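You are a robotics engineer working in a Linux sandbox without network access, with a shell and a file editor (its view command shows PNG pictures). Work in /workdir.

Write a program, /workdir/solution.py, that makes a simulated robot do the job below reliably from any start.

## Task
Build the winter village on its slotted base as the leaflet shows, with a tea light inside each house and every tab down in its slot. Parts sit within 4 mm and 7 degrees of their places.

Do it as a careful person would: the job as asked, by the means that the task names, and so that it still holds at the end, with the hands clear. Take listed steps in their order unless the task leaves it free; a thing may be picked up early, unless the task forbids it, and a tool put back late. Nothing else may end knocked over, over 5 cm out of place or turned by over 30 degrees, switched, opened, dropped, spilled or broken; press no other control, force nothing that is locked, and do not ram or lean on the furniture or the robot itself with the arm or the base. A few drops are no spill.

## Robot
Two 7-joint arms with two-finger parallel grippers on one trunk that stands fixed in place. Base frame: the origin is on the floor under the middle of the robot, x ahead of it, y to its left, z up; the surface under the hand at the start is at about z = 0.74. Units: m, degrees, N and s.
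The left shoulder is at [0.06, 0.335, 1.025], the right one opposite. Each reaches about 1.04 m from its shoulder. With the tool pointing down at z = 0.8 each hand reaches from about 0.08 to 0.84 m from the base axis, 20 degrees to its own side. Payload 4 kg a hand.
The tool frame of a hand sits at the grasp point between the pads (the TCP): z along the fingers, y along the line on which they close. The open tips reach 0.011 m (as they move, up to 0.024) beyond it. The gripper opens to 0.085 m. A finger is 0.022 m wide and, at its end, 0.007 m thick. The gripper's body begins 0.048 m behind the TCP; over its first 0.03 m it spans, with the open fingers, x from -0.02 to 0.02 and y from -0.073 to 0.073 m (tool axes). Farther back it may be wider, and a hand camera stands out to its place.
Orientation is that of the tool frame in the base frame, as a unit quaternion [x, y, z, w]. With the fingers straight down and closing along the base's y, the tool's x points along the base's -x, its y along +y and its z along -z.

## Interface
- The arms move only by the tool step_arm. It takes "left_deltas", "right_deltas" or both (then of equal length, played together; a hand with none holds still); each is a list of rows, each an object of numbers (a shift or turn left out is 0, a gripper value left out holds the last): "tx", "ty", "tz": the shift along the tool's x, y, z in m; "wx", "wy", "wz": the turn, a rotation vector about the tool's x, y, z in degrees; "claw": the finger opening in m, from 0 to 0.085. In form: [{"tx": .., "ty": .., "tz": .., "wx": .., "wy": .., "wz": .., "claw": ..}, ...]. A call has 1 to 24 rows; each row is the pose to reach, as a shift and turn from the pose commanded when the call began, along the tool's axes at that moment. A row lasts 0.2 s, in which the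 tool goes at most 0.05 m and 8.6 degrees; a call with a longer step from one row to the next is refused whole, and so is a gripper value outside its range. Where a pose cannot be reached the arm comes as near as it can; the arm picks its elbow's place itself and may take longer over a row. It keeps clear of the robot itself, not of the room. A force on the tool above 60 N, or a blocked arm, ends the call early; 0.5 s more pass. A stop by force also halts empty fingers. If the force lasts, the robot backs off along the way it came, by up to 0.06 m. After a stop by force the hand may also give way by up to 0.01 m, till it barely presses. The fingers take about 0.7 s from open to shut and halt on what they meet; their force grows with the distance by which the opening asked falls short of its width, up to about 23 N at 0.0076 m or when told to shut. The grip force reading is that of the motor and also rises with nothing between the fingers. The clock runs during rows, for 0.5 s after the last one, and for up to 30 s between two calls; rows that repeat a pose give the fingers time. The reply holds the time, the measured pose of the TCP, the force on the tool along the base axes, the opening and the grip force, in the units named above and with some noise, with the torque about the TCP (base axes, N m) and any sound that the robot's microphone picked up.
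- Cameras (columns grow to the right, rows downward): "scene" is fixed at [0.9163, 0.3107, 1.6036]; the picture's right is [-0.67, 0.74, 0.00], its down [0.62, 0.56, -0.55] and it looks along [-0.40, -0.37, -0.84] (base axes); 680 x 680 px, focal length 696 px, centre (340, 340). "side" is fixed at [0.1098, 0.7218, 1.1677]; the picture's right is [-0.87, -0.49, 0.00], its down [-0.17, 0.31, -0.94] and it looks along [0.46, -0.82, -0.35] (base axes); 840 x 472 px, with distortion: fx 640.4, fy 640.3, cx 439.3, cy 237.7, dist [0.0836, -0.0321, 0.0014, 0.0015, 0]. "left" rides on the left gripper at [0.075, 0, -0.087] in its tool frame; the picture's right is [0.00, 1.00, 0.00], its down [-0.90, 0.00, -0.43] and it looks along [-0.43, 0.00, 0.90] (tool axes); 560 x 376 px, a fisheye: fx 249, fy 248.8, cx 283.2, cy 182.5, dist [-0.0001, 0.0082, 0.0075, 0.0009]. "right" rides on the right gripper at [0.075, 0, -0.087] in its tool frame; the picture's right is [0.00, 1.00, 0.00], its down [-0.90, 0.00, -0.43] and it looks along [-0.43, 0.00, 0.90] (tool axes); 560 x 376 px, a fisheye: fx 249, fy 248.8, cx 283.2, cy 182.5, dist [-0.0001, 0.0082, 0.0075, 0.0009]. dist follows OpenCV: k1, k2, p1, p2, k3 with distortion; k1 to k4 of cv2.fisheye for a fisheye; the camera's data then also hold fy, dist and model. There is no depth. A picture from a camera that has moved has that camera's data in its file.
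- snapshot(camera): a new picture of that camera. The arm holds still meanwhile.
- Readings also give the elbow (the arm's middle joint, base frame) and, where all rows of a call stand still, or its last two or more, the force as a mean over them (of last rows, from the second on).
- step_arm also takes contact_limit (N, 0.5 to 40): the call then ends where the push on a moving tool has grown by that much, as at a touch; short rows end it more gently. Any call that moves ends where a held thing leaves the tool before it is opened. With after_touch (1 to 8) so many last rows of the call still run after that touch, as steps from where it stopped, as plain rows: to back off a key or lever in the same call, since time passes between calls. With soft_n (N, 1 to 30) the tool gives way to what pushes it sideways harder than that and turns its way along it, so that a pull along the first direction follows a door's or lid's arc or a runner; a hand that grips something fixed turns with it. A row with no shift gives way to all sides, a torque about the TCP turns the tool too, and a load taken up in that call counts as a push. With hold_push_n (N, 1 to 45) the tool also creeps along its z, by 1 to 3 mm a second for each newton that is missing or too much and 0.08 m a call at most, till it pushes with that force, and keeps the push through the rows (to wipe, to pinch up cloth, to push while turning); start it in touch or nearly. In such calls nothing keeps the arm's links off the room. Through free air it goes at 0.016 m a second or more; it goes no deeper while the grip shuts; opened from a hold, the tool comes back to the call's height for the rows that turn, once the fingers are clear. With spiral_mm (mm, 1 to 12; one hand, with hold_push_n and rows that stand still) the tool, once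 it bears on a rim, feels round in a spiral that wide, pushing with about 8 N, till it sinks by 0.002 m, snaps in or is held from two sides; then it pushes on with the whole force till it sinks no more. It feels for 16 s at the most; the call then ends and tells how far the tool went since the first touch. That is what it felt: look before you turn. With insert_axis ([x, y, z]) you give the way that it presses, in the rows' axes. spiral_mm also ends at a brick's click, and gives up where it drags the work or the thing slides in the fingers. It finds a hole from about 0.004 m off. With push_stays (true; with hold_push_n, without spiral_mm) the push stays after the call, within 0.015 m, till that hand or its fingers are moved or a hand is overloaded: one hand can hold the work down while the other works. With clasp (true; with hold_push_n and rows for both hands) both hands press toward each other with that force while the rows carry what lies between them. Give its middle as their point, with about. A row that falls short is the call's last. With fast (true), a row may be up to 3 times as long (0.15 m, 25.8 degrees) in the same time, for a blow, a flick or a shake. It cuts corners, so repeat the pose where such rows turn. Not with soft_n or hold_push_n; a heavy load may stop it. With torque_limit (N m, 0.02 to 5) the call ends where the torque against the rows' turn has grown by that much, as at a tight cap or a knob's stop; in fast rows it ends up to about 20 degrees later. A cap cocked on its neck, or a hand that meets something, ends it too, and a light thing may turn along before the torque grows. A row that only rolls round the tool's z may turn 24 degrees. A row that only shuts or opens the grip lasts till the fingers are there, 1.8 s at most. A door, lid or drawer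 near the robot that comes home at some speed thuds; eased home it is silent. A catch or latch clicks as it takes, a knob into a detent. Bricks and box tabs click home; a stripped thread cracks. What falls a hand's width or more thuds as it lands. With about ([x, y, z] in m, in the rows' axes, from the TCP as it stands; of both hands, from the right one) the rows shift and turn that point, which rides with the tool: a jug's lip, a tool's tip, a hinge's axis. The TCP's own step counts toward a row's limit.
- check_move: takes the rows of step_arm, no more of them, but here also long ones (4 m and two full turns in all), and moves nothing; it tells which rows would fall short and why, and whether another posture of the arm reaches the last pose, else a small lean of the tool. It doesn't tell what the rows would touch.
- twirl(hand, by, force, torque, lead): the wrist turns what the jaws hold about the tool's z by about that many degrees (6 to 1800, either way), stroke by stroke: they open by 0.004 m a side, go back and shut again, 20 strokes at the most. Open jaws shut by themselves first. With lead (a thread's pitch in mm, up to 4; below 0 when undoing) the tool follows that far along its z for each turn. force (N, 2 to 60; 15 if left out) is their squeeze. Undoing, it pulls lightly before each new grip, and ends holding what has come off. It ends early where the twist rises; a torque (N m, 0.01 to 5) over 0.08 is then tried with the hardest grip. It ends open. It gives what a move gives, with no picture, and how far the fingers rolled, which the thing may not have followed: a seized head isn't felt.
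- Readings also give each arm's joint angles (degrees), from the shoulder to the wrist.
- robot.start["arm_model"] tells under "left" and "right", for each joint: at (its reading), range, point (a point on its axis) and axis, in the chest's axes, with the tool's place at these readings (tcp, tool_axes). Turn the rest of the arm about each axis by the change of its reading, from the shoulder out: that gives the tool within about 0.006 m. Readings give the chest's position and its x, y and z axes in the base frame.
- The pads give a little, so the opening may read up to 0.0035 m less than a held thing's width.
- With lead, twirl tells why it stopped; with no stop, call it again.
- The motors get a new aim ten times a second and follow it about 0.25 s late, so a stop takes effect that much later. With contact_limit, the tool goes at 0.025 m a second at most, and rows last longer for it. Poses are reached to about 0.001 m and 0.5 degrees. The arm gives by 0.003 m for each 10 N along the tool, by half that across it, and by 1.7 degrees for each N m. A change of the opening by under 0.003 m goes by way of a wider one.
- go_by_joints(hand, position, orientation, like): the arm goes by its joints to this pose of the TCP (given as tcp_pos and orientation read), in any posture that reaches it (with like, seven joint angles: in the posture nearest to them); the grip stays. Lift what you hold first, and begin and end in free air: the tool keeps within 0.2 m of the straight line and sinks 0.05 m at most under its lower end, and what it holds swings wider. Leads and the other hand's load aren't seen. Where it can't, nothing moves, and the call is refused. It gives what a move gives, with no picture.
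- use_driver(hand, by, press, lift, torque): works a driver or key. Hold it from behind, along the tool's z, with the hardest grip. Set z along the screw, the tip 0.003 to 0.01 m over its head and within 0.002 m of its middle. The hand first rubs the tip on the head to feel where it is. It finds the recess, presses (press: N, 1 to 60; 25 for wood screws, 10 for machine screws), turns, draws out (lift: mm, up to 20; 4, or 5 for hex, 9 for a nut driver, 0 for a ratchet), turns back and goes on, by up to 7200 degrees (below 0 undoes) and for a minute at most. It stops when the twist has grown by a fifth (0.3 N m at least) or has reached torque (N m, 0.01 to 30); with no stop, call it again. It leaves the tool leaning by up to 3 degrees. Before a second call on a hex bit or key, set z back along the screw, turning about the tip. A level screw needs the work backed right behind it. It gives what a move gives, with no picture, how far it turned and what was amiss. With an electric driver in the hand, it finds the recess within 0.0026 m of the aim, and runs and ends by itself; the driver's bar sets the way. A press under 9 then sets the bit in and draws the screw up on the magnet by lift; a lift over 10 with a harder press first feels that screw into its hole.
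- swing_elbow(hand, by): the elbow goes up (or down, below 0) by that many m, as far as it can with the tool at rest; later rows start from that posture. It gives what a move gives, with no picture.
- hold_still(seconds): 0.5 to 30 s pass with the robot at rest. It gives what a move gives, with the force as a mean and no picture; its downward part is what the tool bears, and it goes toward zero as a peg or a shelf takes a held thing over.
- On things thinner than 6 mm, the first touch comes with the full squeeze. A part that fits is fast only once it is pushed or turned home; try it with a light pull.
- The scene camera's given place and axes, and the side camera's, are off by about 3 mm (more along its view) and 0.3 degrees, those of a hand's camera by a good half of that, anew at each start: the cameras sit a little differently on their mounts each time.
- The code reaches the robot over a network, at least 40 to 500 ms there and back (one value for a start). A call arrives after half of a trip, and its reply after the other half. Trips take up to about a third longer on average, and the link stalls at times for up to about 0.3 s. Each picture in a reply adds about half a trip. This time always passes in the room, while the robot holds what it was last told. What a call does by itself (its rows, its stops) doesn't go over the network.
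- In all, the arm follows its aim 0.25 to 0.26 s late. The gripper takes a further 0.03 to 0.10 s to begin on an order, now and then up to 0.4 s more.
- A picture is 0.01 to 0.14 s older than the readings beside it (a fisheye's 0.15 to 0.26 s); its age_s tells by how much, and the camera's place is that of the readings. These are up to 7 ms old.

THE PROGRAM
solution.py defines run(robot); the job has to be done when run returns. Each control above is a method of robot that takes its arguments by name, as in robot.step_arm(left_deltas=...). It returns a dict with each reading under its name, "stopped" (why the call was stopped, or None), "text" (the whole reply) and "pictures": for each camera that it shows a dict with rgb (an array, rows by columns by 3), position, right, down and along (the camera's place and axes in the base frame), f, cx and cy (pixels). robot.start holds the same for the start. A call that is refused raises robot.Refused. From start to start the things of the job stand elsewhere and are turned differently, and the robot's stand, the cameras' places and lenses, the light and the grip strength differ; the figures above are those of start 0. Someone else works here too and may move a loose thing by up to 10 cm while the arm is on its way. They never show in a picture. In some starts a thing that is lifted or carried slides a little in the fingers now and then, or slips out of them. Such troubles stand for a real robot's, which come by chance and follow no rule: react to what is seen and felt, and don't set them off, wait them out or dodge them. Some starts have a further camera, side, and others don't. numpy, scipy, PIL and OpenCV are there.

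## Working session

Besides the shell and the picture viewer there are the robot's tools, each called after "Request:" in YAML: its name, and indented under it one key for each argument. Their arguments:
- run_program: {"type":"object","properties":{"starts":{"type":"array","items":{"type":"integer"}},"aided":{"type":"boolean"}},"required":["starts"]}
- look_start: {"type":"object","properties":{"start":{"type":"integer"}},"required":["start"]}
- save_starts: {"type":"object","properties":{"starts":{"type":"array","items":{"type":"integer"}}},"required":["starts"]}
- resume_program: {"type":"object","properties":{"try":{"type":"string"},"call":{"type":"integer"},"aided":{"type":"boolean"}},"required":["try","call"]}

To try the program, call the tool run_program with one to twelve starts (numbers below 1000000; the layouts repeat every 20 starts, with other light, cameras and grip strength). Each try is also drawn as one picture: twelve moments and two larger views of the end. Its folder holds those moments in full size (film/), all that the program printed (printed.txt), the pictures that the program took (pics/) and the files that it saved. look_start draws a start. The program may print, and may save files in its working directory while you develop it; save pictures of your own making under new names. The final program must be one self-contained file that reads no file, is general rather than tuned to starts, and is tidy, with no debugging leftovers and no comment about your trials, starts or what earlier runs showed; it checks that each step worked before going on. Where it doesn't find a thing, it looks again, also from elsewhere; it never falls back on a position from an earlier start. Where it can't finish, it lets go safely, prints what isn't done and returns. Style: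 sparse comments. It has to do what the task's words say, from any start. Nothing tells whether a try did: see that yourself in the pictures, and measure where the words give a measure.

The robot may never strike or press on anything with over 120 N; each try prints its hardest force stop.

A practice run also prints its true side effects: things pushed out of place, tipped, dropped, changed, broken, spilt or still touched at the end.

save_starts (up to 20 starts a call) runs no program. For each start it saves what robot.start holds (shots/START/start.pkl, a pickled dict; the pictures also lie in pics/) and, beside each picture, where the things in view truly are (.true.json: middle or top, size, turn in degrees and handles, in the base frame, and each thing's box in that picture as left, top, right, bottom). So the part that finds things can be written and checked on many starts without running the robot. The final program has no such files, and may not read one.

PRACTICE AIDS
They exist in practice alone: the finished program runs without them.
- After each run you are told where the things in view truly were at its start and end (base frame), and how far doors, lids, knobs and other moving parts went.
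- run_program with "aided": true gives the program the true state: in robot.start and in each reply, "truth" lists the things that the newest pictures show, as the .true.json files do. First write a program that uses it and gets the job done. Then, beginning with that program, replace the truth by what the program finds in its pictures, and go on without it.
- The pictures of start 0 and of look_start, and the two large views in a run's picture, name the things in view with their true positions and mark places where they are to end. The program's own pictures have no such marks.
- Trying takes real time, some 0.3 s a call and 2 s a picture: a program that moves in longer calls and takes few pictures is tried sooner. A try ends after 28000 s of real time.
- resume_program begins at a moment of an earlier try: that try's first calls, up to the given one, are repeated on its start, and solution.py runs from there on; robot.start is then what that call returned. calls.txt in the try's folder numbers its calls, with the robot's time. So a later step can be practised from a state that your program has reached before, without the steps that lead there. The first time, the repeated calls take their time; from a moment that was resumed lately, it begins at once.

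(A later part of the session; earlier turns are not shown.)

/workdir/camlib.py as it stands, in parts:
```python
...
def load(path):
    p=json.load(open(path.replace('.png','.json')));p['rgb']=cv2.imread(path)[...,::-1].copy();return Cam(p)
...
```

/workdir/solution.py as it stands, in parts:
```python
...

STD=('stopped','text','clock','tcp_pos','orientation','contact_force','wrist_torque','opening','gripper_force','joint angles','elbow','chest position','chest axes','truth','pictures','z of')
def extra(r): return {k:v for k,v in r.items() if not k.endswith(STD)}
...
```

View /workdir/v/a.png

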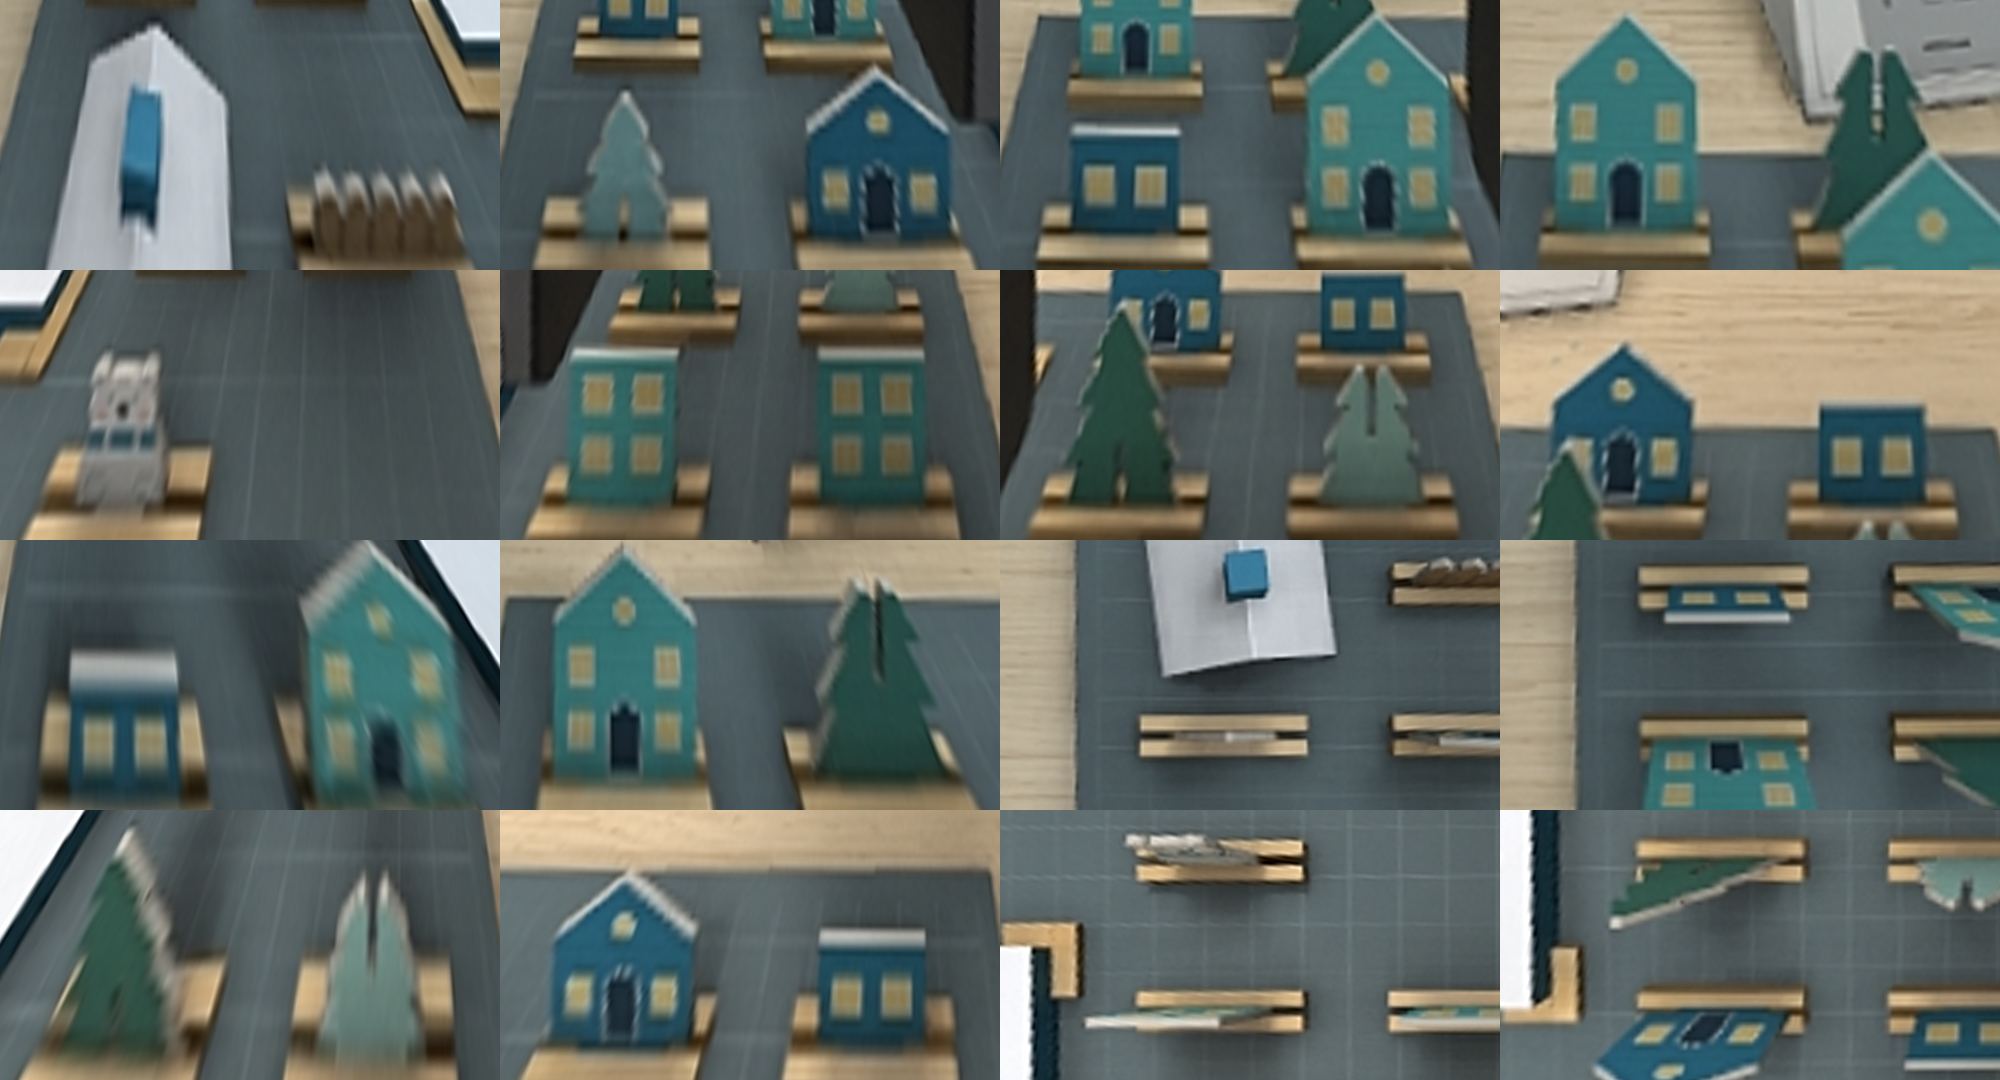

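```bash
cd /workdir; mkdir -p src
cat > src/a_geom.py <<'E'
"""Builds the winter village on its slotted base, in the order of the leaflet."""
from functools import lru_cache
from itertools import product

import cv2
import numpy as np
from scipy.optimize import linear_sum_assignment
from scipy.spatial.transform import Rotation

MM = 0.001
UP = np.array([0.0, 0.0, 1.0])


class Trouble(Exception):
    """A step did not work out."""


class Dropped(Trouble):
    """The held part has left the fingers."""


# ---------------------------------------------------------------- poses and shapes

def shift(x=0.0, y=0.0, z=0.0):
    pose = np.eye(4)
    pose[:3, 3] = x, y, z
    return pose


def turn(x=0.0, y=0.0, z=0.0):
    pose = np.eye(4)
    pose[:3, :3] = Rotation.from_rotvec([x, y, z], degrees=True).as_matrix()
    return pose


def twist(steps):
    """Poses from rows of three shifts (mm) and a rotation vector (degrees)."""
    steps = np.array(steps, float)
    poses = np.tile(np.eye(4), steps.shape[:-1] + (1, 1))
    poses[..., :3, :3] = Rotation.from_rotvec(steps[..., 3:], degrees=True).as_matrix()
    poses[..., :3, 3] = steps[..., :3] * MM
    return poses


def placed_at(pose, position):
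    pose = pose.copy()
    pose[:3, 3] = position
    return pose


def inverse(pose):
    return np.linalg.inv(pose)


def apply(pose, points):
    return np.asarray(points) @ pose[:3, :3].T + pose[:3, 3]


def length(vectors):
    return np.linalg.norm(vectors, axis=-1)


def unit(vectors):
    return vectors / (length(vectors)[..., None] + 1e-12)


def rotvec(pose):
    return Rotation.from_matrix(pose[:3, :3]).as_rotvec(degrees=True)


def angle_between(a, b):
    return np.degrees(np.arccos(np.clip(np.dot(a, b), -1, 1)))


def rectangle(width, height, x=0.0, y=0.0):
    return np.array([(-1, -1), (1, -1), (1, 1), (-1, 1)]) * (width / 2, height / 2) + (x, y)


def circle(radius, x=0.0, y=0.0, corners=32):
    angles = np.arange(corners) * 2 * np.pi / corners
    return radius * np.c_[np.cos(angles), np.sin(angles)] + (x, y)


def mirrored(half):
    return np.array(half + [(-x, y) for x, y in half[::-1] if x], float)


def outline_distance(outline, points):
    """Distance of plane points from a polygon, negative inside."""
    sides = np.roll(outline, -1, 0) - outline
    dx, dy = (points[:, None, k] - outline[:, k] for k in (0, 1))
    along = np.clip((dx * sides[:, 0] + dy * sides[:, 1]) / (sides ** 2).sum(1), 0, 1)
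    distance = np.hypot(dx - along * sides[:, 0], dy - along * sides[:, 1]).min(1)
    spans = (dy < 0) != (dy < sides[:, 1])
    left = (sides[:, 0] * dy > sides[:, 1] * dx) == (sides[:, 1] > 0)
    return np.where((spans & left).sum(1) % 2, -distance, distance)


def along_outline(outline, spacing):
    """Points on an anticlockwise polygon, with their outward normals."""
    points, normals = [], []
    for a, b in zip(outline, np.roll(outline, -1, 0)):
        count = max(1, round(length(b - a) / spacing))
        points += [a + (b - a) * (k + 0.5) / count for k in range(count)]
        normals += [unit((b - a)[::-1] * (1, -1))] * count
    return np.array(points), np.array(normals)


def within_outline(outline, spacing, margin):
    low, high = outline.min(0), outline.max(0)
    counts = np.maximum(1, np.round((high - low) / spacing)).astype(int)
    grid = low + (np.array(list(np.ndindex(*counts))) + 0.5) * (high - low) / counts
    return grid[outline_distance(outline, grid) < -margin]


def lifted(points, height):
    return np.c_[points, np.full(len(points), height)]


class Shape:
    """A union of prisms, given in mm, with samples of the edges and faces a camera can see."""

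    def __init__(self, spacing=2.5):
        self.spacing = spacing
        self.prisms = []
        self.skin = np.zeros((0, 3))
        # An edge sample: point, way into its face, that face's normal, the next face's normal.
        self.edges, self.edge_colours = np.zeros((0, 4, 3)), np.zeros(0, int)
        self.faces, self.face_colours = np.zeros((0, 2, 3)), np.zeros(0, int)

    def solid(self, outline, low, high, frame=np.eye(4)):
        self.prisms.append((inverse(frame), outline * MM, np.r_[outline.min(0), low] * MM,
                            np.r_[outline.max(0), high] * MM))
        rim = np.vstack([outline, along_outline(outline, 2 * self.spacing)[0]])
        cap = within_outline(outline, 2 * self.spacing, 0)
        levels = np.linspace(low, high, int((high - low) / (2 * self.spacing)) + 2)
        points = [lifted(rim, z) for z in levels] + [lifted(cap, low), lifted(cap, high)]
        self.skin = np.vstack([self.skin, apply(frame, np.vstack(points) * MM)])
        return self

    def add_edges(self, frame, colour, points, *directions):
        turned = [np.broadcast_to(d, points.shape) @ frame[:3, :3].T for d in directions]
        self.edges = np.vstack([self.edges, np.stack([apply(frame, points * MM), *turned], 1)])
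        self.edge_colours = np.r_[self.edge_colours, np.full(len(points), colour)]

    def add_faces(self, frame, colour, points, normal):
        normals = np.broadcast_to(normal, points.shape) @ frame[:3, :3].T
        self.faces = np.vstack([self.faces, np.stack([apply(frame, points * MM), normals], 1)])
        self.face_colours = np.r_[self.face_colours, np.full(len(points), colour)]

    def paint(self, outline, height, side, colour, frame=np.eye(4), marks=(), contrast=True):
        """A flat face with printed or cut marks; without contrast only its silhouette shows."""
        normal = side * UP
        points, out = along_outline(outline, self.spacing)
        out = lifted(out, 0)
        self.add_edges(frame, colour, lifted(points, height), -out, normal, -normal if contrast else out)
        inner = within_outline(outline, 1.8 * self.spacing, 1)
        for mark, mark_colour in marks:
            points, out = along_outline(mark, min(self.spacing, 2.5))
            self.add_edges(frame, colour, lifted(points, height), lifted(out, 0), normal, -normal)
            inner = inner[outline_distance(mark, inner) > 1]
            if mark_colour is not None:
                self.add_faces(frame, mark_colour, lifted(within_outline(mark, 4.5, 1.9), height), normal)
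        self.add_faces(frame, colour, lifted(inner, height), normal)
        return self

    def dyed(self, outline, low, high, colour, frame=np.eye(4), smooth=False):
        """A prism of one colour all over."""
        self.solid(outline, low, high, frame)
        points, out = along_outline(outline, self.spacing)
        for height, side in ((low, -1), (high, 1)):
            self.paint(outline, height, side, colour, frame, contrast=smooth)
            self.add_edges(frame, colour, lifted(points, height), -side * UP, lifted(out, 0), side * UP)
        for z in np.arange(low + 3, high - 1, 2 * self.spacing):
            self.add_faces(frame, colour, lifted(points[::2], z), lifted(out[::2], 0))
        if not smooth:
            sides = lifted(unit(np.roll(outline, -1, 0) - outline), 0)
            out = np.cross(sides, UP)
            for z in np.arange(low + 3, high - 1, self.spacing):
                self.add_edges(frame, colour, lifted(outline, z), sides, out, np.roll(out, 1, 0))
                self.add_edges(frame, colour, lifted(outline, z), -np.roll(sides, 1, 0), np.roll(out, 1, 0), out)
        return self

    def distance(self, points, limit):
        """Signed distance of points from the shape, capped at limit."""
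        result = np.full(len(points), limit)
        for frame, outline, low, high in self.prisms:
            local = apply(frame, points)
            beyond = np.maximum(low - local, local - high)
            near = beyond.max(1) < limit
            if near.any():
                gaps = np.c_[outline_distance(outline, local[near]), beyond[near, 2]]
                distance = length(np.maximum(gaps, 0)) + np.minimum(gaps.max(1), 0)
                result[near] = np.minimum(result[near], distance)
        return result

    def hides(self, eye, points):
        hidden = np.zeros(len(points), bool)
        for frame, outline, low, high in self.prisms:
            start = apply(frame, eye)
            rays = apply(frame, points) - start + 1e-12
            a, b = (low - start) / rays, (high - start) / rays
            enter, leave = np.maximum(np.minimum(a, b).max(1), 0), np.minimum(np.maximum(a, b).min(1), 0.992)
            through = np.flatnonzero((enter < leave) & ~hidden)
            if len(through):
                steps = np.linspace(enter[through], leave[through], 9, axis=1)
                samples = start + rays[through, None] * steps[..., None]
                hidden[through] = (outline_distance(outline, samples.reshape(-1, 3)) < 0).reshape(-1, 9).any(1)
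        return hidden


class Body:
    def __init__(self, shape, pose=None):
        self.shape, self.pose = shape, pose


def clearance(points, bodies, limit=0.012):
    return min([b.shape.distance(apply(inverse(b.pose), points), limit).min() for b in bodies] + [limit])


# ---------------------------------------------------------------- the kit

WHITE, TEAL, BLUE, GREEN, SAGE, BROWN, WOOD, SLATE, DARK = range(9)
STANDING = turn(x=90)
TAB = 11
BASE_HEIGHT, MAT_HEIGHT, WELL_DEPTH = 18, 8, 4
HOUSES = {"blue": dict(colour=BLUE, at=(22, 52), wall=38, rise=22),
          "teal": dict(colour=TEAL, at=(22, -44), wall=56, rise=26)}
FIRS = {"short": dict(colour=SAGE, at=(12, 122), half=22, height=64),
        "tall": dict(colour=GREEN, at=(20, -120), half=27, height=88)}
FENCE_AT, BEAR_AT = (-46, -62), (-46, 40)
RACKS = [(x, y) for x in (-100, -40, 20, 80) for y in (-320, -220, 220, 320) if (x, abs(y)) != (-100, 320)]


class Kind:
    """A sort of part. Its frame is under its middle; z is up, and y is through a card or along a ridge."""

    def __init__(self, name, form, shape, colour, outline=None):
        self.name, self.form, self.shape, self.colour, self.outline = name, form, shape, colour, outline
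        self.height = shape.skin[:, 2].max()
        self.middle = np.array([0, 0, self.height / 2])


def card(name, colour, half, marks=()):
    outline, shape = mirrored(half), Shape()
    if colour == WHITE:
        shape.dyed(outline, -1.5, 1.5, colour, STANDING)
        for mark, mark_colour in marks:
            shape.face_colours[outline_distance(mark, shape.faces[:, 0, ::2] / MM) < 0] = mark_colour
    else:
        shape.solid(outline, -1.5, 1.5, STANDING)
        for side in (-1, 1):
            shape.paint(outline, 1.5 * side, side, colour, STANDING, marks)
    return Kind(name, "card", shape, colour, outline)


def tab(width):
    return [(width / 2 - 2, 0), (width / 2, 2), (width / 2, TAB)]


def roof(name, colour, rise):
    slope = np.arctan2(rise, 28)
    under = 33.5 * np.tan(slope)
    ridge = under + 2.5 / np.cos(slope)
    across = turn(z=0) @ STANDING
    profile = mirrored([(0, under), (33.5, 0), (33.5 + 2.5 * np.sin(slope), 2.5 * np.cos(slope)), (0, ridge)])
    shape = Shape(3).dyed(profile, -29, 29, WHITE, across)
    shape.solid(rectangle(12, 8, 0, under - 7.5), -19, 19, across)
    shape.spacing = 1.6
    shape.dyed(rectangle(14, 14), ridge - 2, ridge + 17, colour)
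    kind = Kind(name, "roof", shape, WHITE)
    kind.under = under
    return kind


def on_base(x, y, z, yaw):
    return shift(x * MM, y * MM, z * MM) @ turn(z=yaw)


def leaflet_steps():
    """The kind of part and its place on the base, for each move of the leaflet in turn."""
    shape = Shape().dyed(circle(18), 0, 18, WHITE, smooth=True).solid(circle(3.2, corners=8), 18, 32)
    flame = lifted(circle(1, corners=8), 0)
    for z in (21, 24, 27):
        shape.add_faces(np.eye(4), WOOD, flame * 3.3 + z * UP, flame)
    light = Kind("tea light", "light", shape, WHITE)
    light.middle = 9 * MM * UP
    lights, sides, gables, roofs, feet, crowns = [], [], [], [], [], []
    for name, house in HOUSES.items():
        (x, y), colour, eave = house["at"], house["colour"], TAB + house["wall"]
        floors = np.arange(28.5, eave - 10, 23)
        side = card(f"{name} side wall", colour, tab(24) + [(21.5, TAB), (21.5, eave - 1)],
                    [(rectangle(12, 14, u, z), WOOD) for u in (-10, 10) for z in floors])
        gable = card(f"{name} gable wall", colour, tab(34) + [(28, TAB), (28, eave), (0, eave + house["rise"])],
                     [(rectangle(10, 14, u, z), WOOD) for u in (-17, 17) for z in floors]
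                     + [(mirrored([(7, 12), (7, 34.5), (0, 38.5)]), None), (circle(5, 0, eave + 6.5, 12), WOOD)])
        top = roof(f"{name} roof", colour, house["rise"])
        lights.append((light, on_base(x, y, -WELL_DEPTH, 0)))
        sides += [(side, on_base(x, y + d, -TAB, 0)) for d in (-26.5, 26.5)]
        gables += [(gable, on_base(x + d, y, -TAB, 90)) for d in (23.5, -23.5)]
        roofs.append((top, on_base(x, y, house["wall"] + house["rise"] - top.under, 90)))
    for name, fir in FIRS.items():
        tiers = [(u * fir["half"], z * fir["height"]) for u, z in
                 ((1, 0), (0.62, 0.3), (0.86, 0.3), (0.42, 0.56), (0.66, 0.56), (0.25, 0.78), (0.42, 0.78), (0, 1))]
        joint, top = 0.4 * fir["height"], tiers[5][1]
        foot = tiers[:6] + [(3.4, top), (1.7, top - 4), (1.7, joint)]
        crown = [(1.7, joint), (1.7, 4), (3.4, 0)] + tiers
        feet.append((card(f"{name} fir foot", fir["colour"], tab(28) + [(u, z + TAB) for u, z in foot]),
                     on_base(*fir["at"], -TAB, 90)))
        crowns.append((card(f"{name} fir crown", fir["colour"], crown), on_base(*fir["at"], 0, 0)))
    pickets = [(u + du, z) for u in (22, 11) for du, z in ((4, 33), (0, 38), (-4, 33), (-4, 29.5), (-7, 29.5))]
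    fence = card("fence", BROWN, tab(40) + [(26, TAB)] + pickets + [(4, 33), (0, 38)])
    bear = card("bear", WHITE, tab(20) + [(17.5, TAB), (18, 22), (14.5, 32), (13, 37), (11, 39), (13.3, 44),
                                          (12, 52), (13.5, 55), (10, 59), (6, 55)], [(rectangle(30, 5, 0, 34.5), BLUE)])
    figures = [(fence, on_base(*FENCE_AT, -TAB, 90)), (bear, on_base(*BEAR_AT, -TAB, 90))]
    return lights + sides + gables + roofs + feet + crowns + figures


def base_shape():
    cuts = [rectangle(3.4, 40.6, *FENCE_AT), rectangle(3.4, 20.6, *BEAR_AT)]
    cuts += [rectangle(3.4, 28.6, *fir["at"]) for fir in FIRS.values()]
    for x, y in (house["at"] for house in HOUSES.values()):
        cuts.append(circle(18.8, x, y))
        for side in (-1, 1):
            cuts += [rectangle(3.4, 34.6, x + 23.5 * side, y), rectangle(24.6, 3.4, x, y + 26.5 * side)]
    outline = rectangle(140, 300)
    return Shape(6).solid(outline, -BASE_HEIGHT, 0).paint(outline, 0, 1, WHITE, marks=[(c, None) for c in cuts])


def mat_shape():
    """The mat with its racks and the base's corner stops, in the frame of a centred base."""
    outline, top = rectangle(330, 760, -45), -BASE_HEIGHT
    shape = Shape(12).solid(outline, top - MAT_HEIGHT, top).paint(outline, top, 1, SLATE)
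    shape.spacing = 6
    for x, y in RACKS:
        shape.dyed(rectangle(15.4, 66, x, y), top, top + 9, WOOD)
    for sx, sy in product((-1, 1), repeat=2):
        shape.solid(rectangle(12, 30, 77 * sx, 148 * sy), top, top + 8)
        shape.solid(rectangle(30, 12, 68 * sx, 157 * sy), top, top + 8)
    return shape


def table_shape():
    """The table's top and the leaflet's stand behind the base, to keep clear of."""
    top = -BASE_HEIGHT - MAT_HEIGHT
    stand = np.array([(155, top), (360, top), (320, top + 270)], float)
    return Shape(60).solid(rectangle(900, 1800, 190), top - 30, top).solid(stand, -250, 165, turn(z=-8.5) @ STANDING)


# ---------------------------------------------------------------- the gripper

CAMERA = shift(0.075, 0, -0.087) @ turn(y=-25.5) @ turn(z=90)


def tip_reach(opening):
    """How far the finger tips stand beyond the TCP."""
    return np.sqrt(0.0575 ** 2 - (opening / 2 - 0.0057) ** 2) - 0.033


@lru_cache(maxsize=None)
def gripper_shape(opening_mm):
    tip, gap, wide = tip_reach(opening_mm * MM) / MM, opening_mm / 2, opening_mm / 85
    finger = np.array([(0, 0), (0, -38), (15, -38), (15, -9), (7.2, -5), (7.2, 0)]) + (gap, tip)
    knuckle = np.array([(0, -38), (0, -52), (33, -56), (31, -46), (15, -36)]) + (gap, tip)
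    links = np.array([(gap, tip - 52), (5, -80), (66 + 6 * wide, -78 - 14 * wide),
                      (64 + 8 * wide, -60 - 22 * wide), (gap + 33, tip - 52)])
    shape = Shape(2)
    for yaw in (-90, 90):
        frame = turn(z=yaw) @ STANDING
        for outline, half, shape.spacing in ((finger, 11, 2), (knuckle, 14, 3), (links, 19.5, 4)):
            shape.solid(outline, -half, half, frame)
    shape.solid(rectangle(40, 76), -78, -62)
    shape.spacing = 7
    shape.solid(circle(46, corners=16), -310, -78)
    return shape.solid(rectangle(60, 40, 72), -125, -84).solid(rectangle(50, 96, 62), -190, -145)
E
cat > src/b_vision.py <<'E'


# ---------------------------------------------------------------- seeing

# Mean and spread of log(red/green), log(blue/green) and log(green/white) for each colour.
PALETTE = np.array([
    [0.00, -0.02, -0.15, 0.045, 0.06, 0.35],
    [-0.90, -0.04, -0.50, 0.22, 0.06, 0.35],
    [-1.15, 0.30, -0.95, 0.40, 0.10, 0.40],
    [-0.75, -0.18, -0.95, 0.22, 0.07, 0.35],
    [-0.30, -0.06, -0.35, 0.07, 0.045, 0.30],
    [0.30, -0.42, -0.85, 0.08, 0.14, 0.40],
    [0.14, -0.35, -0.25, 0.06, 0.17, 0.40],
    [-0.19, 0.01, -0.90, 0.06, 0.045, 0.25],
    [0.00, 0.00, -2.10, 0.15, 0.20, 0.50]], np.float32)


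class View:
    """A picture with its camera."""

    def __init__(self, picture, mount=np.eye(4), opening=None):
        self.rgb = np.asarray(picture["rgb"], np.float32)
        self.given = shift(*picture["position"])
        axes = np.array([picture["right"], picture["down"], picture["along"]]).T
        self.given[:3, :3] = Rotation.from_matrix(axes).as_matrix()
        self.pose = self.given @ mount
        self.focal = np.array([picture["f"], picture.get("fy", picture["f"])])
        self.centre = np.array([picture["cx"], picture["cy"]]) - 0.5
        self.fisheye = picture.get("model") == "fisheye"
        self.lens = np.asarray(picture.get("dist", np.zeros(5)))
        self.free = np.zeros(self.rgb.shape[:2], np.uint8)
        self.free[3:-3, 3:-3] = 1
        if opening is not None:
            self.mask_gripper(opening)
        self.colours = self.slopes = None

    @property
    def eye(self):
        return self.pose[:3, 3]

    def project(self, points, pose=None):
        pose = self.pose if pose is None else pose
        local = (points - pose[:3, 3]) @ pose[:3, :3]
        radius, k = np.hypot(local[..., 0], local[..., 1]) + 1e-12, self.lens
        if self.fisheye:
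            angle = np.arctan2(radius, local[..., 2])
            square = angle * angle
            image = angle * (1 + square * (k[0] + square * (k[1] + square * (k[2] + square * k[3]))))
        else:
            image = np.minimum(radius / np.maximum(local[..., 2], 1e-6), 1.5)
            image = image * (1 + k[0] * image ** 2 + k[1] * image ** 4)
        return local[..., :2] * (image / radius)[..., None] * self.focal + self.centre

    def mask_gripper(self, opening):
        rows, columns = np.indices(self.free.shape)
        self.free[np.hypot(columns - self.centre[0], rows - self.centre[1]) > 1.09 * self.focal[0]] = 0
        tool = self.given @ inverse(CAMERA)
        for frame, outline, low, high in gripper_shape(round(opening / MM)).prisms[:7]:
            corners = np.vstack([lifted(outline, low[2]), lifted(outline, high[2])])
            pixels = self.project(apply(tool @ inverse(frame), corners))
            cv2.fillConvexPoly(self.free, cv2.convexHull(np.round(pixels).astype(np.int32)), 0)
        self.free = cv2.erode(self.free, np.ones((7, 7), np.uint8))

    def develop(self, white):
        """Sorts the pixels by colour and finds the edges, given what white looks like here."""
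        image = self.rgb / np.float32(white)
        smooth = cv2.GaussianBlur(image, (0, 0), 0.7)
        logs = np.log(smooth + 0.01)
        features = np.dstack([logs[..., 0] - logs[..., 1], logs[..., 2] - logs[..., 1], logs[..., 1]])
        likely = np.dstack([(1 + (((features - row[:3]) / row[3:]) ** 2).sum(-1) / 8) ** -5.5 for row in PALETTE])
        self.colours = likely / (likely.sum(-1, keepdims=True) + 0.003)
        self.tones = np.sqrt(smooth + 0.02)
        dx, dy = (cv2.Sobel(self.tones, cv2.CV_32F, *order, scale=1 / 8) for order in ((1, 0), (0, 1)))
        strength = (dx * dx + dy * dy).sum(-1)
        # Twice the edge's angle, so that both of its polarities count alike.
        slopes = np.dstack([(dx * dx - dy * dy).sum(-1), 2 * (dx * dy).sum(-1)])
        self.slopes = slopes / (cv2.dilate(strength, np.ones((3, 3), np.uint8)) + 0.015 ** 2)[..., None]
        return self

    def cell(self, pixels):
        height, width = self.free.shape
        return (np.clip(pixels[..., 1] + 0.5, 0, height - 1).astype(int),
                np.clip(pixels[..., 0] + 0.5, 0, width - 1).astype(int))

    def sees(self, points, bodies):
        seen = self.free[self.cell(self.project(points))] > 0
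        for body in bodies:
            back = inverse(body.pose)
            seen[seen] = ~body.shape.hides(apply(back, self.eye), apply(back, points[seen]))
        return seen

    def facing(self, poses, points, normals):
        eyes = np.einsum("nij,ni->nj", poses[:, :3, :3], self.eye - poses[:, :3, 3])
        return (eyes @ normals.T - (points * normals).sum(1)) / length(eyes)[:, None]

    def pixels(self, poses, points):
        return self.project(points @ poses[:, :3, :3].transpose(0, 2, 1) + poses[:, None, :3, 3])

    def edge_pixels(self, poses, edges):
        """Where edge samples fall, their outward normals in the picture, and which face the camera."""
        points, inward, own, other = edges.transpose(1, 0, 2)
        shown = (self.facing(poses, points, own) > 0.06) & (self.facing(poses, points, other) < 0.06)
        pixels = self.pixels(poses, points)
        along = unit(self.pixels(poses, points + np.cross(inward, own) * MM) - pixels)
        return pixels, along[..., ::-1] * (-1, 1), shown

    def match(self, shape, pose, others, reach):
        """Finds each visible edge sample in the picture, up to reach pixels across its edge."""
        pixels, normals, shown = (a[0] for a in self.edge_pixels(pose[None], shape.edges))
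        shown[shown] = self.sees(apply(pose, shape.edges[shown, 0]), others + [Body(shape, pose)])
        pixels, normals, colours = pixels[shown], normals[shown], shape.edge_colours[shown]
        if not shown.any():
            return np.zeros((0, 3)), pixels, normals, np.zeros(0)
        offsets = np.arange(-reach - 2, reach + 2.1, 0.5)
        line = (pixels[:, None] + normals[:, None] * offsets[:, None]).astype(np.float32)
        profile = cv2.remap(self.tones, line, None, cv2.INTER_CUBIC) ** 2
        step = length(profile[:, 5:-3] - profile[:, 3:-5])
        own = self.colours[(*self.cell(line), colours[:, None])]
        merit = np.sqrt(step) * (0.1 + own[:, :-8]) * (1 - 0.6 * own[:, 8:])
        merit *= np.exp(-0.5 * (offsets[4:-4] / reach) ** 2) * self.free[self.cell(line[:, 4:-4])]
        peak = (step[:, 1:-1] >= step[:, :-2]) & (step[:, 1:-1] > step[:, 2:])
        merit = merit[:, 1:-1] * peak
        rows, best = np.arange(len(pixels)), merit.argmax(1)
        before, top, after = (step[rows, best + k] for k in range(3))
        offset = offsets[best + 5] + 0.25 * (before - after) / np.minimum(before - 2 * top + after, -1e-9)
        weight = np.minimum(merit[rows, best] / 0.15, 1) * (top > 0.012)
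        good = weight > 0.1
        return (shape.edges[shown, 0][good], (pixels + normals * offset[:, None])[good], normals[good], weight[good])


def likeness(shape, poses, views, others=None, every=1):
    """How well the pictures bear out each pose, from 0 to 1; others may hide parts of the first pose."""
    faces, colours, edges = shape.faces[::every], shape.face_colours[::every], shape.edges[::every]
    totals = np.zeros((4, len(poses)))
    for view in views:
        cells = view.cell(view.pixels(poses, faces[:, 0]))
        weight = np.clip(view.facing(poses, faces[:, 0], faces[:, 1]) * 2 - 0.1, 0, 1) * view.free[cells]
        pixels, normals, shown = view.edge_pixels(poses, edges)
        shown = shown * view.free[view.cell(pixels)]
        if others is not None:
            bodies = others + [Body(shape, poses[0])]
            for flags, points in ((weight[0], faces[:, 0]), (shown[0], edges[:, 0])):
                flags[flags > 0] *= view.sees(apply(poses[0], points[flags > 0]), bodies)
        slopes = view.slopes[view.cell(pixels)]
        nx, ny = normals[..., 0], normals[..., 1]
        aligned = np.maximum(slopes[..., 0] * (nx * nx - ny * ny) + slopes[..., 1] * 2 * nx * ny, 0)
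        totals += [(view.colours[(*cells, colours)] * weight).sum(1), weight.sum(1),
                   (aligned * shown).sum(1), shown.sum(1)]
    return np.sqrt(totals[0] / (totals[1] + 3 / every) * (0.05 + totals[2] / (totals[3] + 6 / every)))


def solve(errors, weights, start, spread):
    """Robust least squares on pixel errors, with each unknown held to zero by its spread."""
    x, spread = start.copy(), np.asarray(spread, float)
    for scale in (2.0, 1.0, 0.6, 0.6):
        error = errors(x)
        slope = np.stack([(errors(x + step) - error) / 0.01 for step in np.eye(len(x)) * 0.01], 1)
        weighted = slope.T * (weights / (1 + (error / scale) ** 2))
        x -= np.linalg.solve(weighted @ slope + np.diag(spread ** -2), weighted @ error + x / spread ** 2)
    return x


def refine(shape, pose, views, others, spread, pivot=np.eye(4), reaches=(5, 3, 2)):
    """Moves a pose onto the edges in the pictures; spread (mm, degrees) is its freedom about pivot."""
    x, before, after = np.zeros(6), pose @ pivot, inverse(pivot)
    for reach in reaches:
        found = [view.match(shape, before @ twist(x) @ after, others, reach) for view in views]

        def errors(x):
            moved = before @ twist(x) @ after
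            return np.concatenate([((view.project(apply(moved, points)) - pixels) * normals).sum(1)
                                   for view, (points, pixels, normals, _) in zip(views, found)])
        x = solve(errors, np.concatenate([f[3] for f in found]), x, spread)
    return before @ twist(x) @ after


def calibrate(base, views):
    """Finds the base's pose together with how a hand's camera sits on its mount."""
    x = np.zeros(12)
    for reach in (10, 5, 2.5, 2):
        for view in views:
            view.pose = view.given @ twist(x[6:])
        found = [view.match(base.shape, base.pose @ twist(x[:6]), [], reach) for view in views]

        def errors(x):
            pose, mount = base.pose @ twist(x[:6]), twist(x[6:])
            return np.concatenate([((view.project(apply(pose, points), view.given @ mount) - pixels) * normals).sum(1)
                                   for view, (points, pixels, normals, _) in zip(views, found)])
        x = solve(errors, np.concatenate([f[3] for f in found]), x, [9, 9, 5, 0.01, 0.01, 3, 2, 2, 2, 0.3, 0.3, 0.3])
    for view in views:
        view.pose = view.given @ twist(x[6:])
    return base.pose @ twist(x[:6]), twist(x[6:])
E
cat > build.sh <<'E'
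cat src/[a-e]_*.py > solution.py
E
sh build.sh
cat > t_cal.py <<'E'
from solution import *
import pickle,time,sys
np.set_printoptions(precision=2,suppress=True,linewidth=200)
B=base_shape()
def white(v,pose):
    P=apply(pose,B.faces[:,0]);P=P[v.sees(P,[])]
    return np.median(v.rgb[v.cell(v.project(P))],0)
if __name__=='__main__':
  CAL={};RES=[]
  for s in (2,5,8,13):
    D=pickle.load(open(f'runs/007_start{s}/data.pkl','rb'))
    for h in ('left','right'):
      for mode in ('cam','read'):
        ds=[d for d in D if d['hand']==h and d['tag']=='cal']
        K=shift(*(ds[0]['K']+[0,0,0.766]))
        vs=[View(d['pic'],opening=0.085) for d in ds]
        for v,d in zip(vs,ds):
            v.develop(white(v,K))
            if mode=='read':
                tool=v.given@inverse(CAMERA);v.given[:3,3]+=np.array(d['r'][h+'_tcp_pos'])-tool[:3,3]
        t=time.time();pose,m=calibrate(Body(B,K),vs)
        per=[(inverse(pose)@refine(B,pose,[v],[],[5,5,5,.01,.01,1]))[:3,3]*1e3 for v in vs]
        print(s,h,mode,(pose-K)[:3,3]*1e3,rotvec(pose)[2].round(2),m[:3,3]*1e3,rotvec(m),'scatter',np.std(per,0),likeness(B,pose[None],vs,[]),round(time.time()-t,1))
        if mode=='cam':
            CAL[s,h]=(pose,m)
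            for v in vs[:5]:
                p=refine(B,pose,[v],[],[5,5,5,.1,.1,1]);pts,px,n,w=v.match(B,p,[],2.5)
                J=np.stack([((v.project(apply(p,pts+e))-v.project(apply(p,pts)))*n).sum(1) for e in np.eye(3)[:2]*MM],1)
                RES.append(np.c_[pts[:,:2]/MM,J,((px-v.project(apply(p,pts)))*n).sum(1)])
  pickle.dump(CAL,open('cal.pkl','wb'))
  R=np.vstack(RES);R=R[abs(R[:,4])<1.5]
  cuts=[('fence',-46,-62,2,21),('bear',-46,40,2,11),('sf',12,122,2,15),('tf',20,-120,2,15)]+[(n,22+dx,y+dy,a,b) for n,y in(('b',52),('t',-44)) for dx,dy,a,b in((23.5,0,2,18),(-23.5,0,2,18),(0,26.5,13,2),(0,-26.5,13,2),(0,0,19.5,19.5))]
  for n,x,y,a,b in cuts+[('rim',0,0,0,0)]:
    k=(abs(R[:,0]-x)<a)&(abs(R[:,1]-y)<b) if a else (abs(R[:,0])>69.9)|(abs(R[:,1])>149.9);r=R[k]
    A=np.c_[r[:,2:4],r[:,2]*np.sign(r[:,0]-x),r[:,3]*np.sign(r[:,1]-y)]
    print(n,x,y,np.linalg.lstsq(A,r[:,4],rcond=None)[0])
E
python3 t_cal.py
```

```text
2 left cam [ 4.64  0.37 -0.62] 0.03 [ 0.69  0.73 -0.13] [-0.   -0.02  0.06] scatter [0.1  0.23 0.32] [0.9] 0.2
2 left read [ 5.07 -0.18  0.16] -0.05 [ 0.96  0.51 -0.45] [-0.07 -0.09  0.14] scatter [0.15 0.2  0.23] [0.9] 0.2
2 right cam [ 5.37 -0.11  0.26] 0.07 [ 0.73 -0.93 -2.34] [0.2  0.02 0.03] scatter [0.14 0.1  0.31] [0.9] 0.2
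2 right read [ 4.9  -0.09 -0.22] 0.02 [ 0.26 -0.39 -2.68] [0.3  0.08 0.12] scatter [0.06 0.11 0.06] [0.91] 0.2
5 left cam [ 5.06  0.94 -1.25] -0.22 [-0.36  0.15 -5.14] [-0.04  0.1   0.09] scatter [0.23 0.2  0.35] [0.9] 0.2
5 left read [ 5.15 -0.01  0.01] -0.21 [-0.46  0.39 -5.57] [-0.02  0.11  0.09] scatter [0.22 0.19 0.28] [0.9] 0.2
5 right cam [ 5.86 -0.27  0.62] 0.22 [-2.5   0.56 -3.23] [ 0.31  0.16 -0.41] scatter [0.22 0.22 0.19] [0.9] 0.2
5 right read [ 5.06  0.16 -0.18] -0.01 [-2.17  0.44 -3.57] [ 0.33  0.04 -0.21] scatter [0.2  0.11 0.22] [0.9] 0.2
8 left cam [ 6.15  0.19 -0.96] -0.19 [ 1.58 -0.14  1.09] [ 0.05 -0.14  0.22] scatter [0.21 0.22 0.34] [0.91] 0.2
8 left read [ 5.1   0.01 -0.11] -0.17 [1.48 0.01 0.94] [ 0.06 -0.12  0.21] scatter [0.13 0.22 0.27] [0.91] 0.2
8 right cam [ 4.82 -0.47  0.36] 0.34 [-1.03  1.36  3.86] [ 0.2   0.05 -0.05] scatter [0.15 0.16 0.31] [0.91] 0.2
8 right read [ 4.99  0.12 -0.32] 0.44 [-1.33  1.55  3.69] [ 0.23  0.14 -0.13] scatter [0.17 0.16 0.16] [0.92] 0.2
13 left cam [ 6.24 -0.07 -1.66] 0.01 [-0.1  -0.48 -0.4 ] [-0.03  0.06  0.01] scatter [0.28 0.44 0.35] [0.88] 0.2
13 left read [ 5.17  0.33 -0.51] 0.19 [-0.25  0.07 -0.95] [ 0.06  0.09 -0.17] scatter [0.29 0.29 0.37] [0.89] 0.2
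13 right cam [4.99 0.14 0.42] -0.09 [-1.53 -1.09  1.1 ] [ 0.1  -0.07 -0.03] scatter [0.26 0.17 0.41] [0.88] 0.2
13 right read [ 5.05  0.22 -0.48] 0.03 [-2.33 -1.05  1.22] [ 0.12  0.07 -0.09] scatter [0.13 0.19 0.36] [0.89] 0.2
fence -46 -62 [ 0.06  0.12 -0.1  -0.09]
bear -46 40 [ 0.07 -0.04 -0.11 -0.09]
sf 12 122 [-0.02 -0.13 -0.13 -0.11]
tf 20 -120 [-0.03  0.11 -0.11 -0.12]
b 45.5 52 [-0.03 -0.07 -0.13 -0.1 ]
b -1.5 52 [-0.01 -0.03 -0.17 -0.12]
b 22 78.5 [-0.01 -0.08 -0.09 -0.12]
b 22 25.5 [-0.01 -0.04 -0.09 -0.15]
b 22 52 [-0.03 -0.08  0.04  0.02]
t 45.5 -44 [-0.03  0.03 -0.13 -0.08]
t -1.5 -44 [-0.02  0.06 -0.17 -0.11]
t 22 -17.5 [-0.03  0.04 -0.08 -0.17]
t 22 -70.5 [-0.02  0.07 -0.08 -0.1 ]
t 22 -44 [-0.04  0.06  0.03  0.01]
rim 0 0 [0.02 0.01 0.08 0.07]
```

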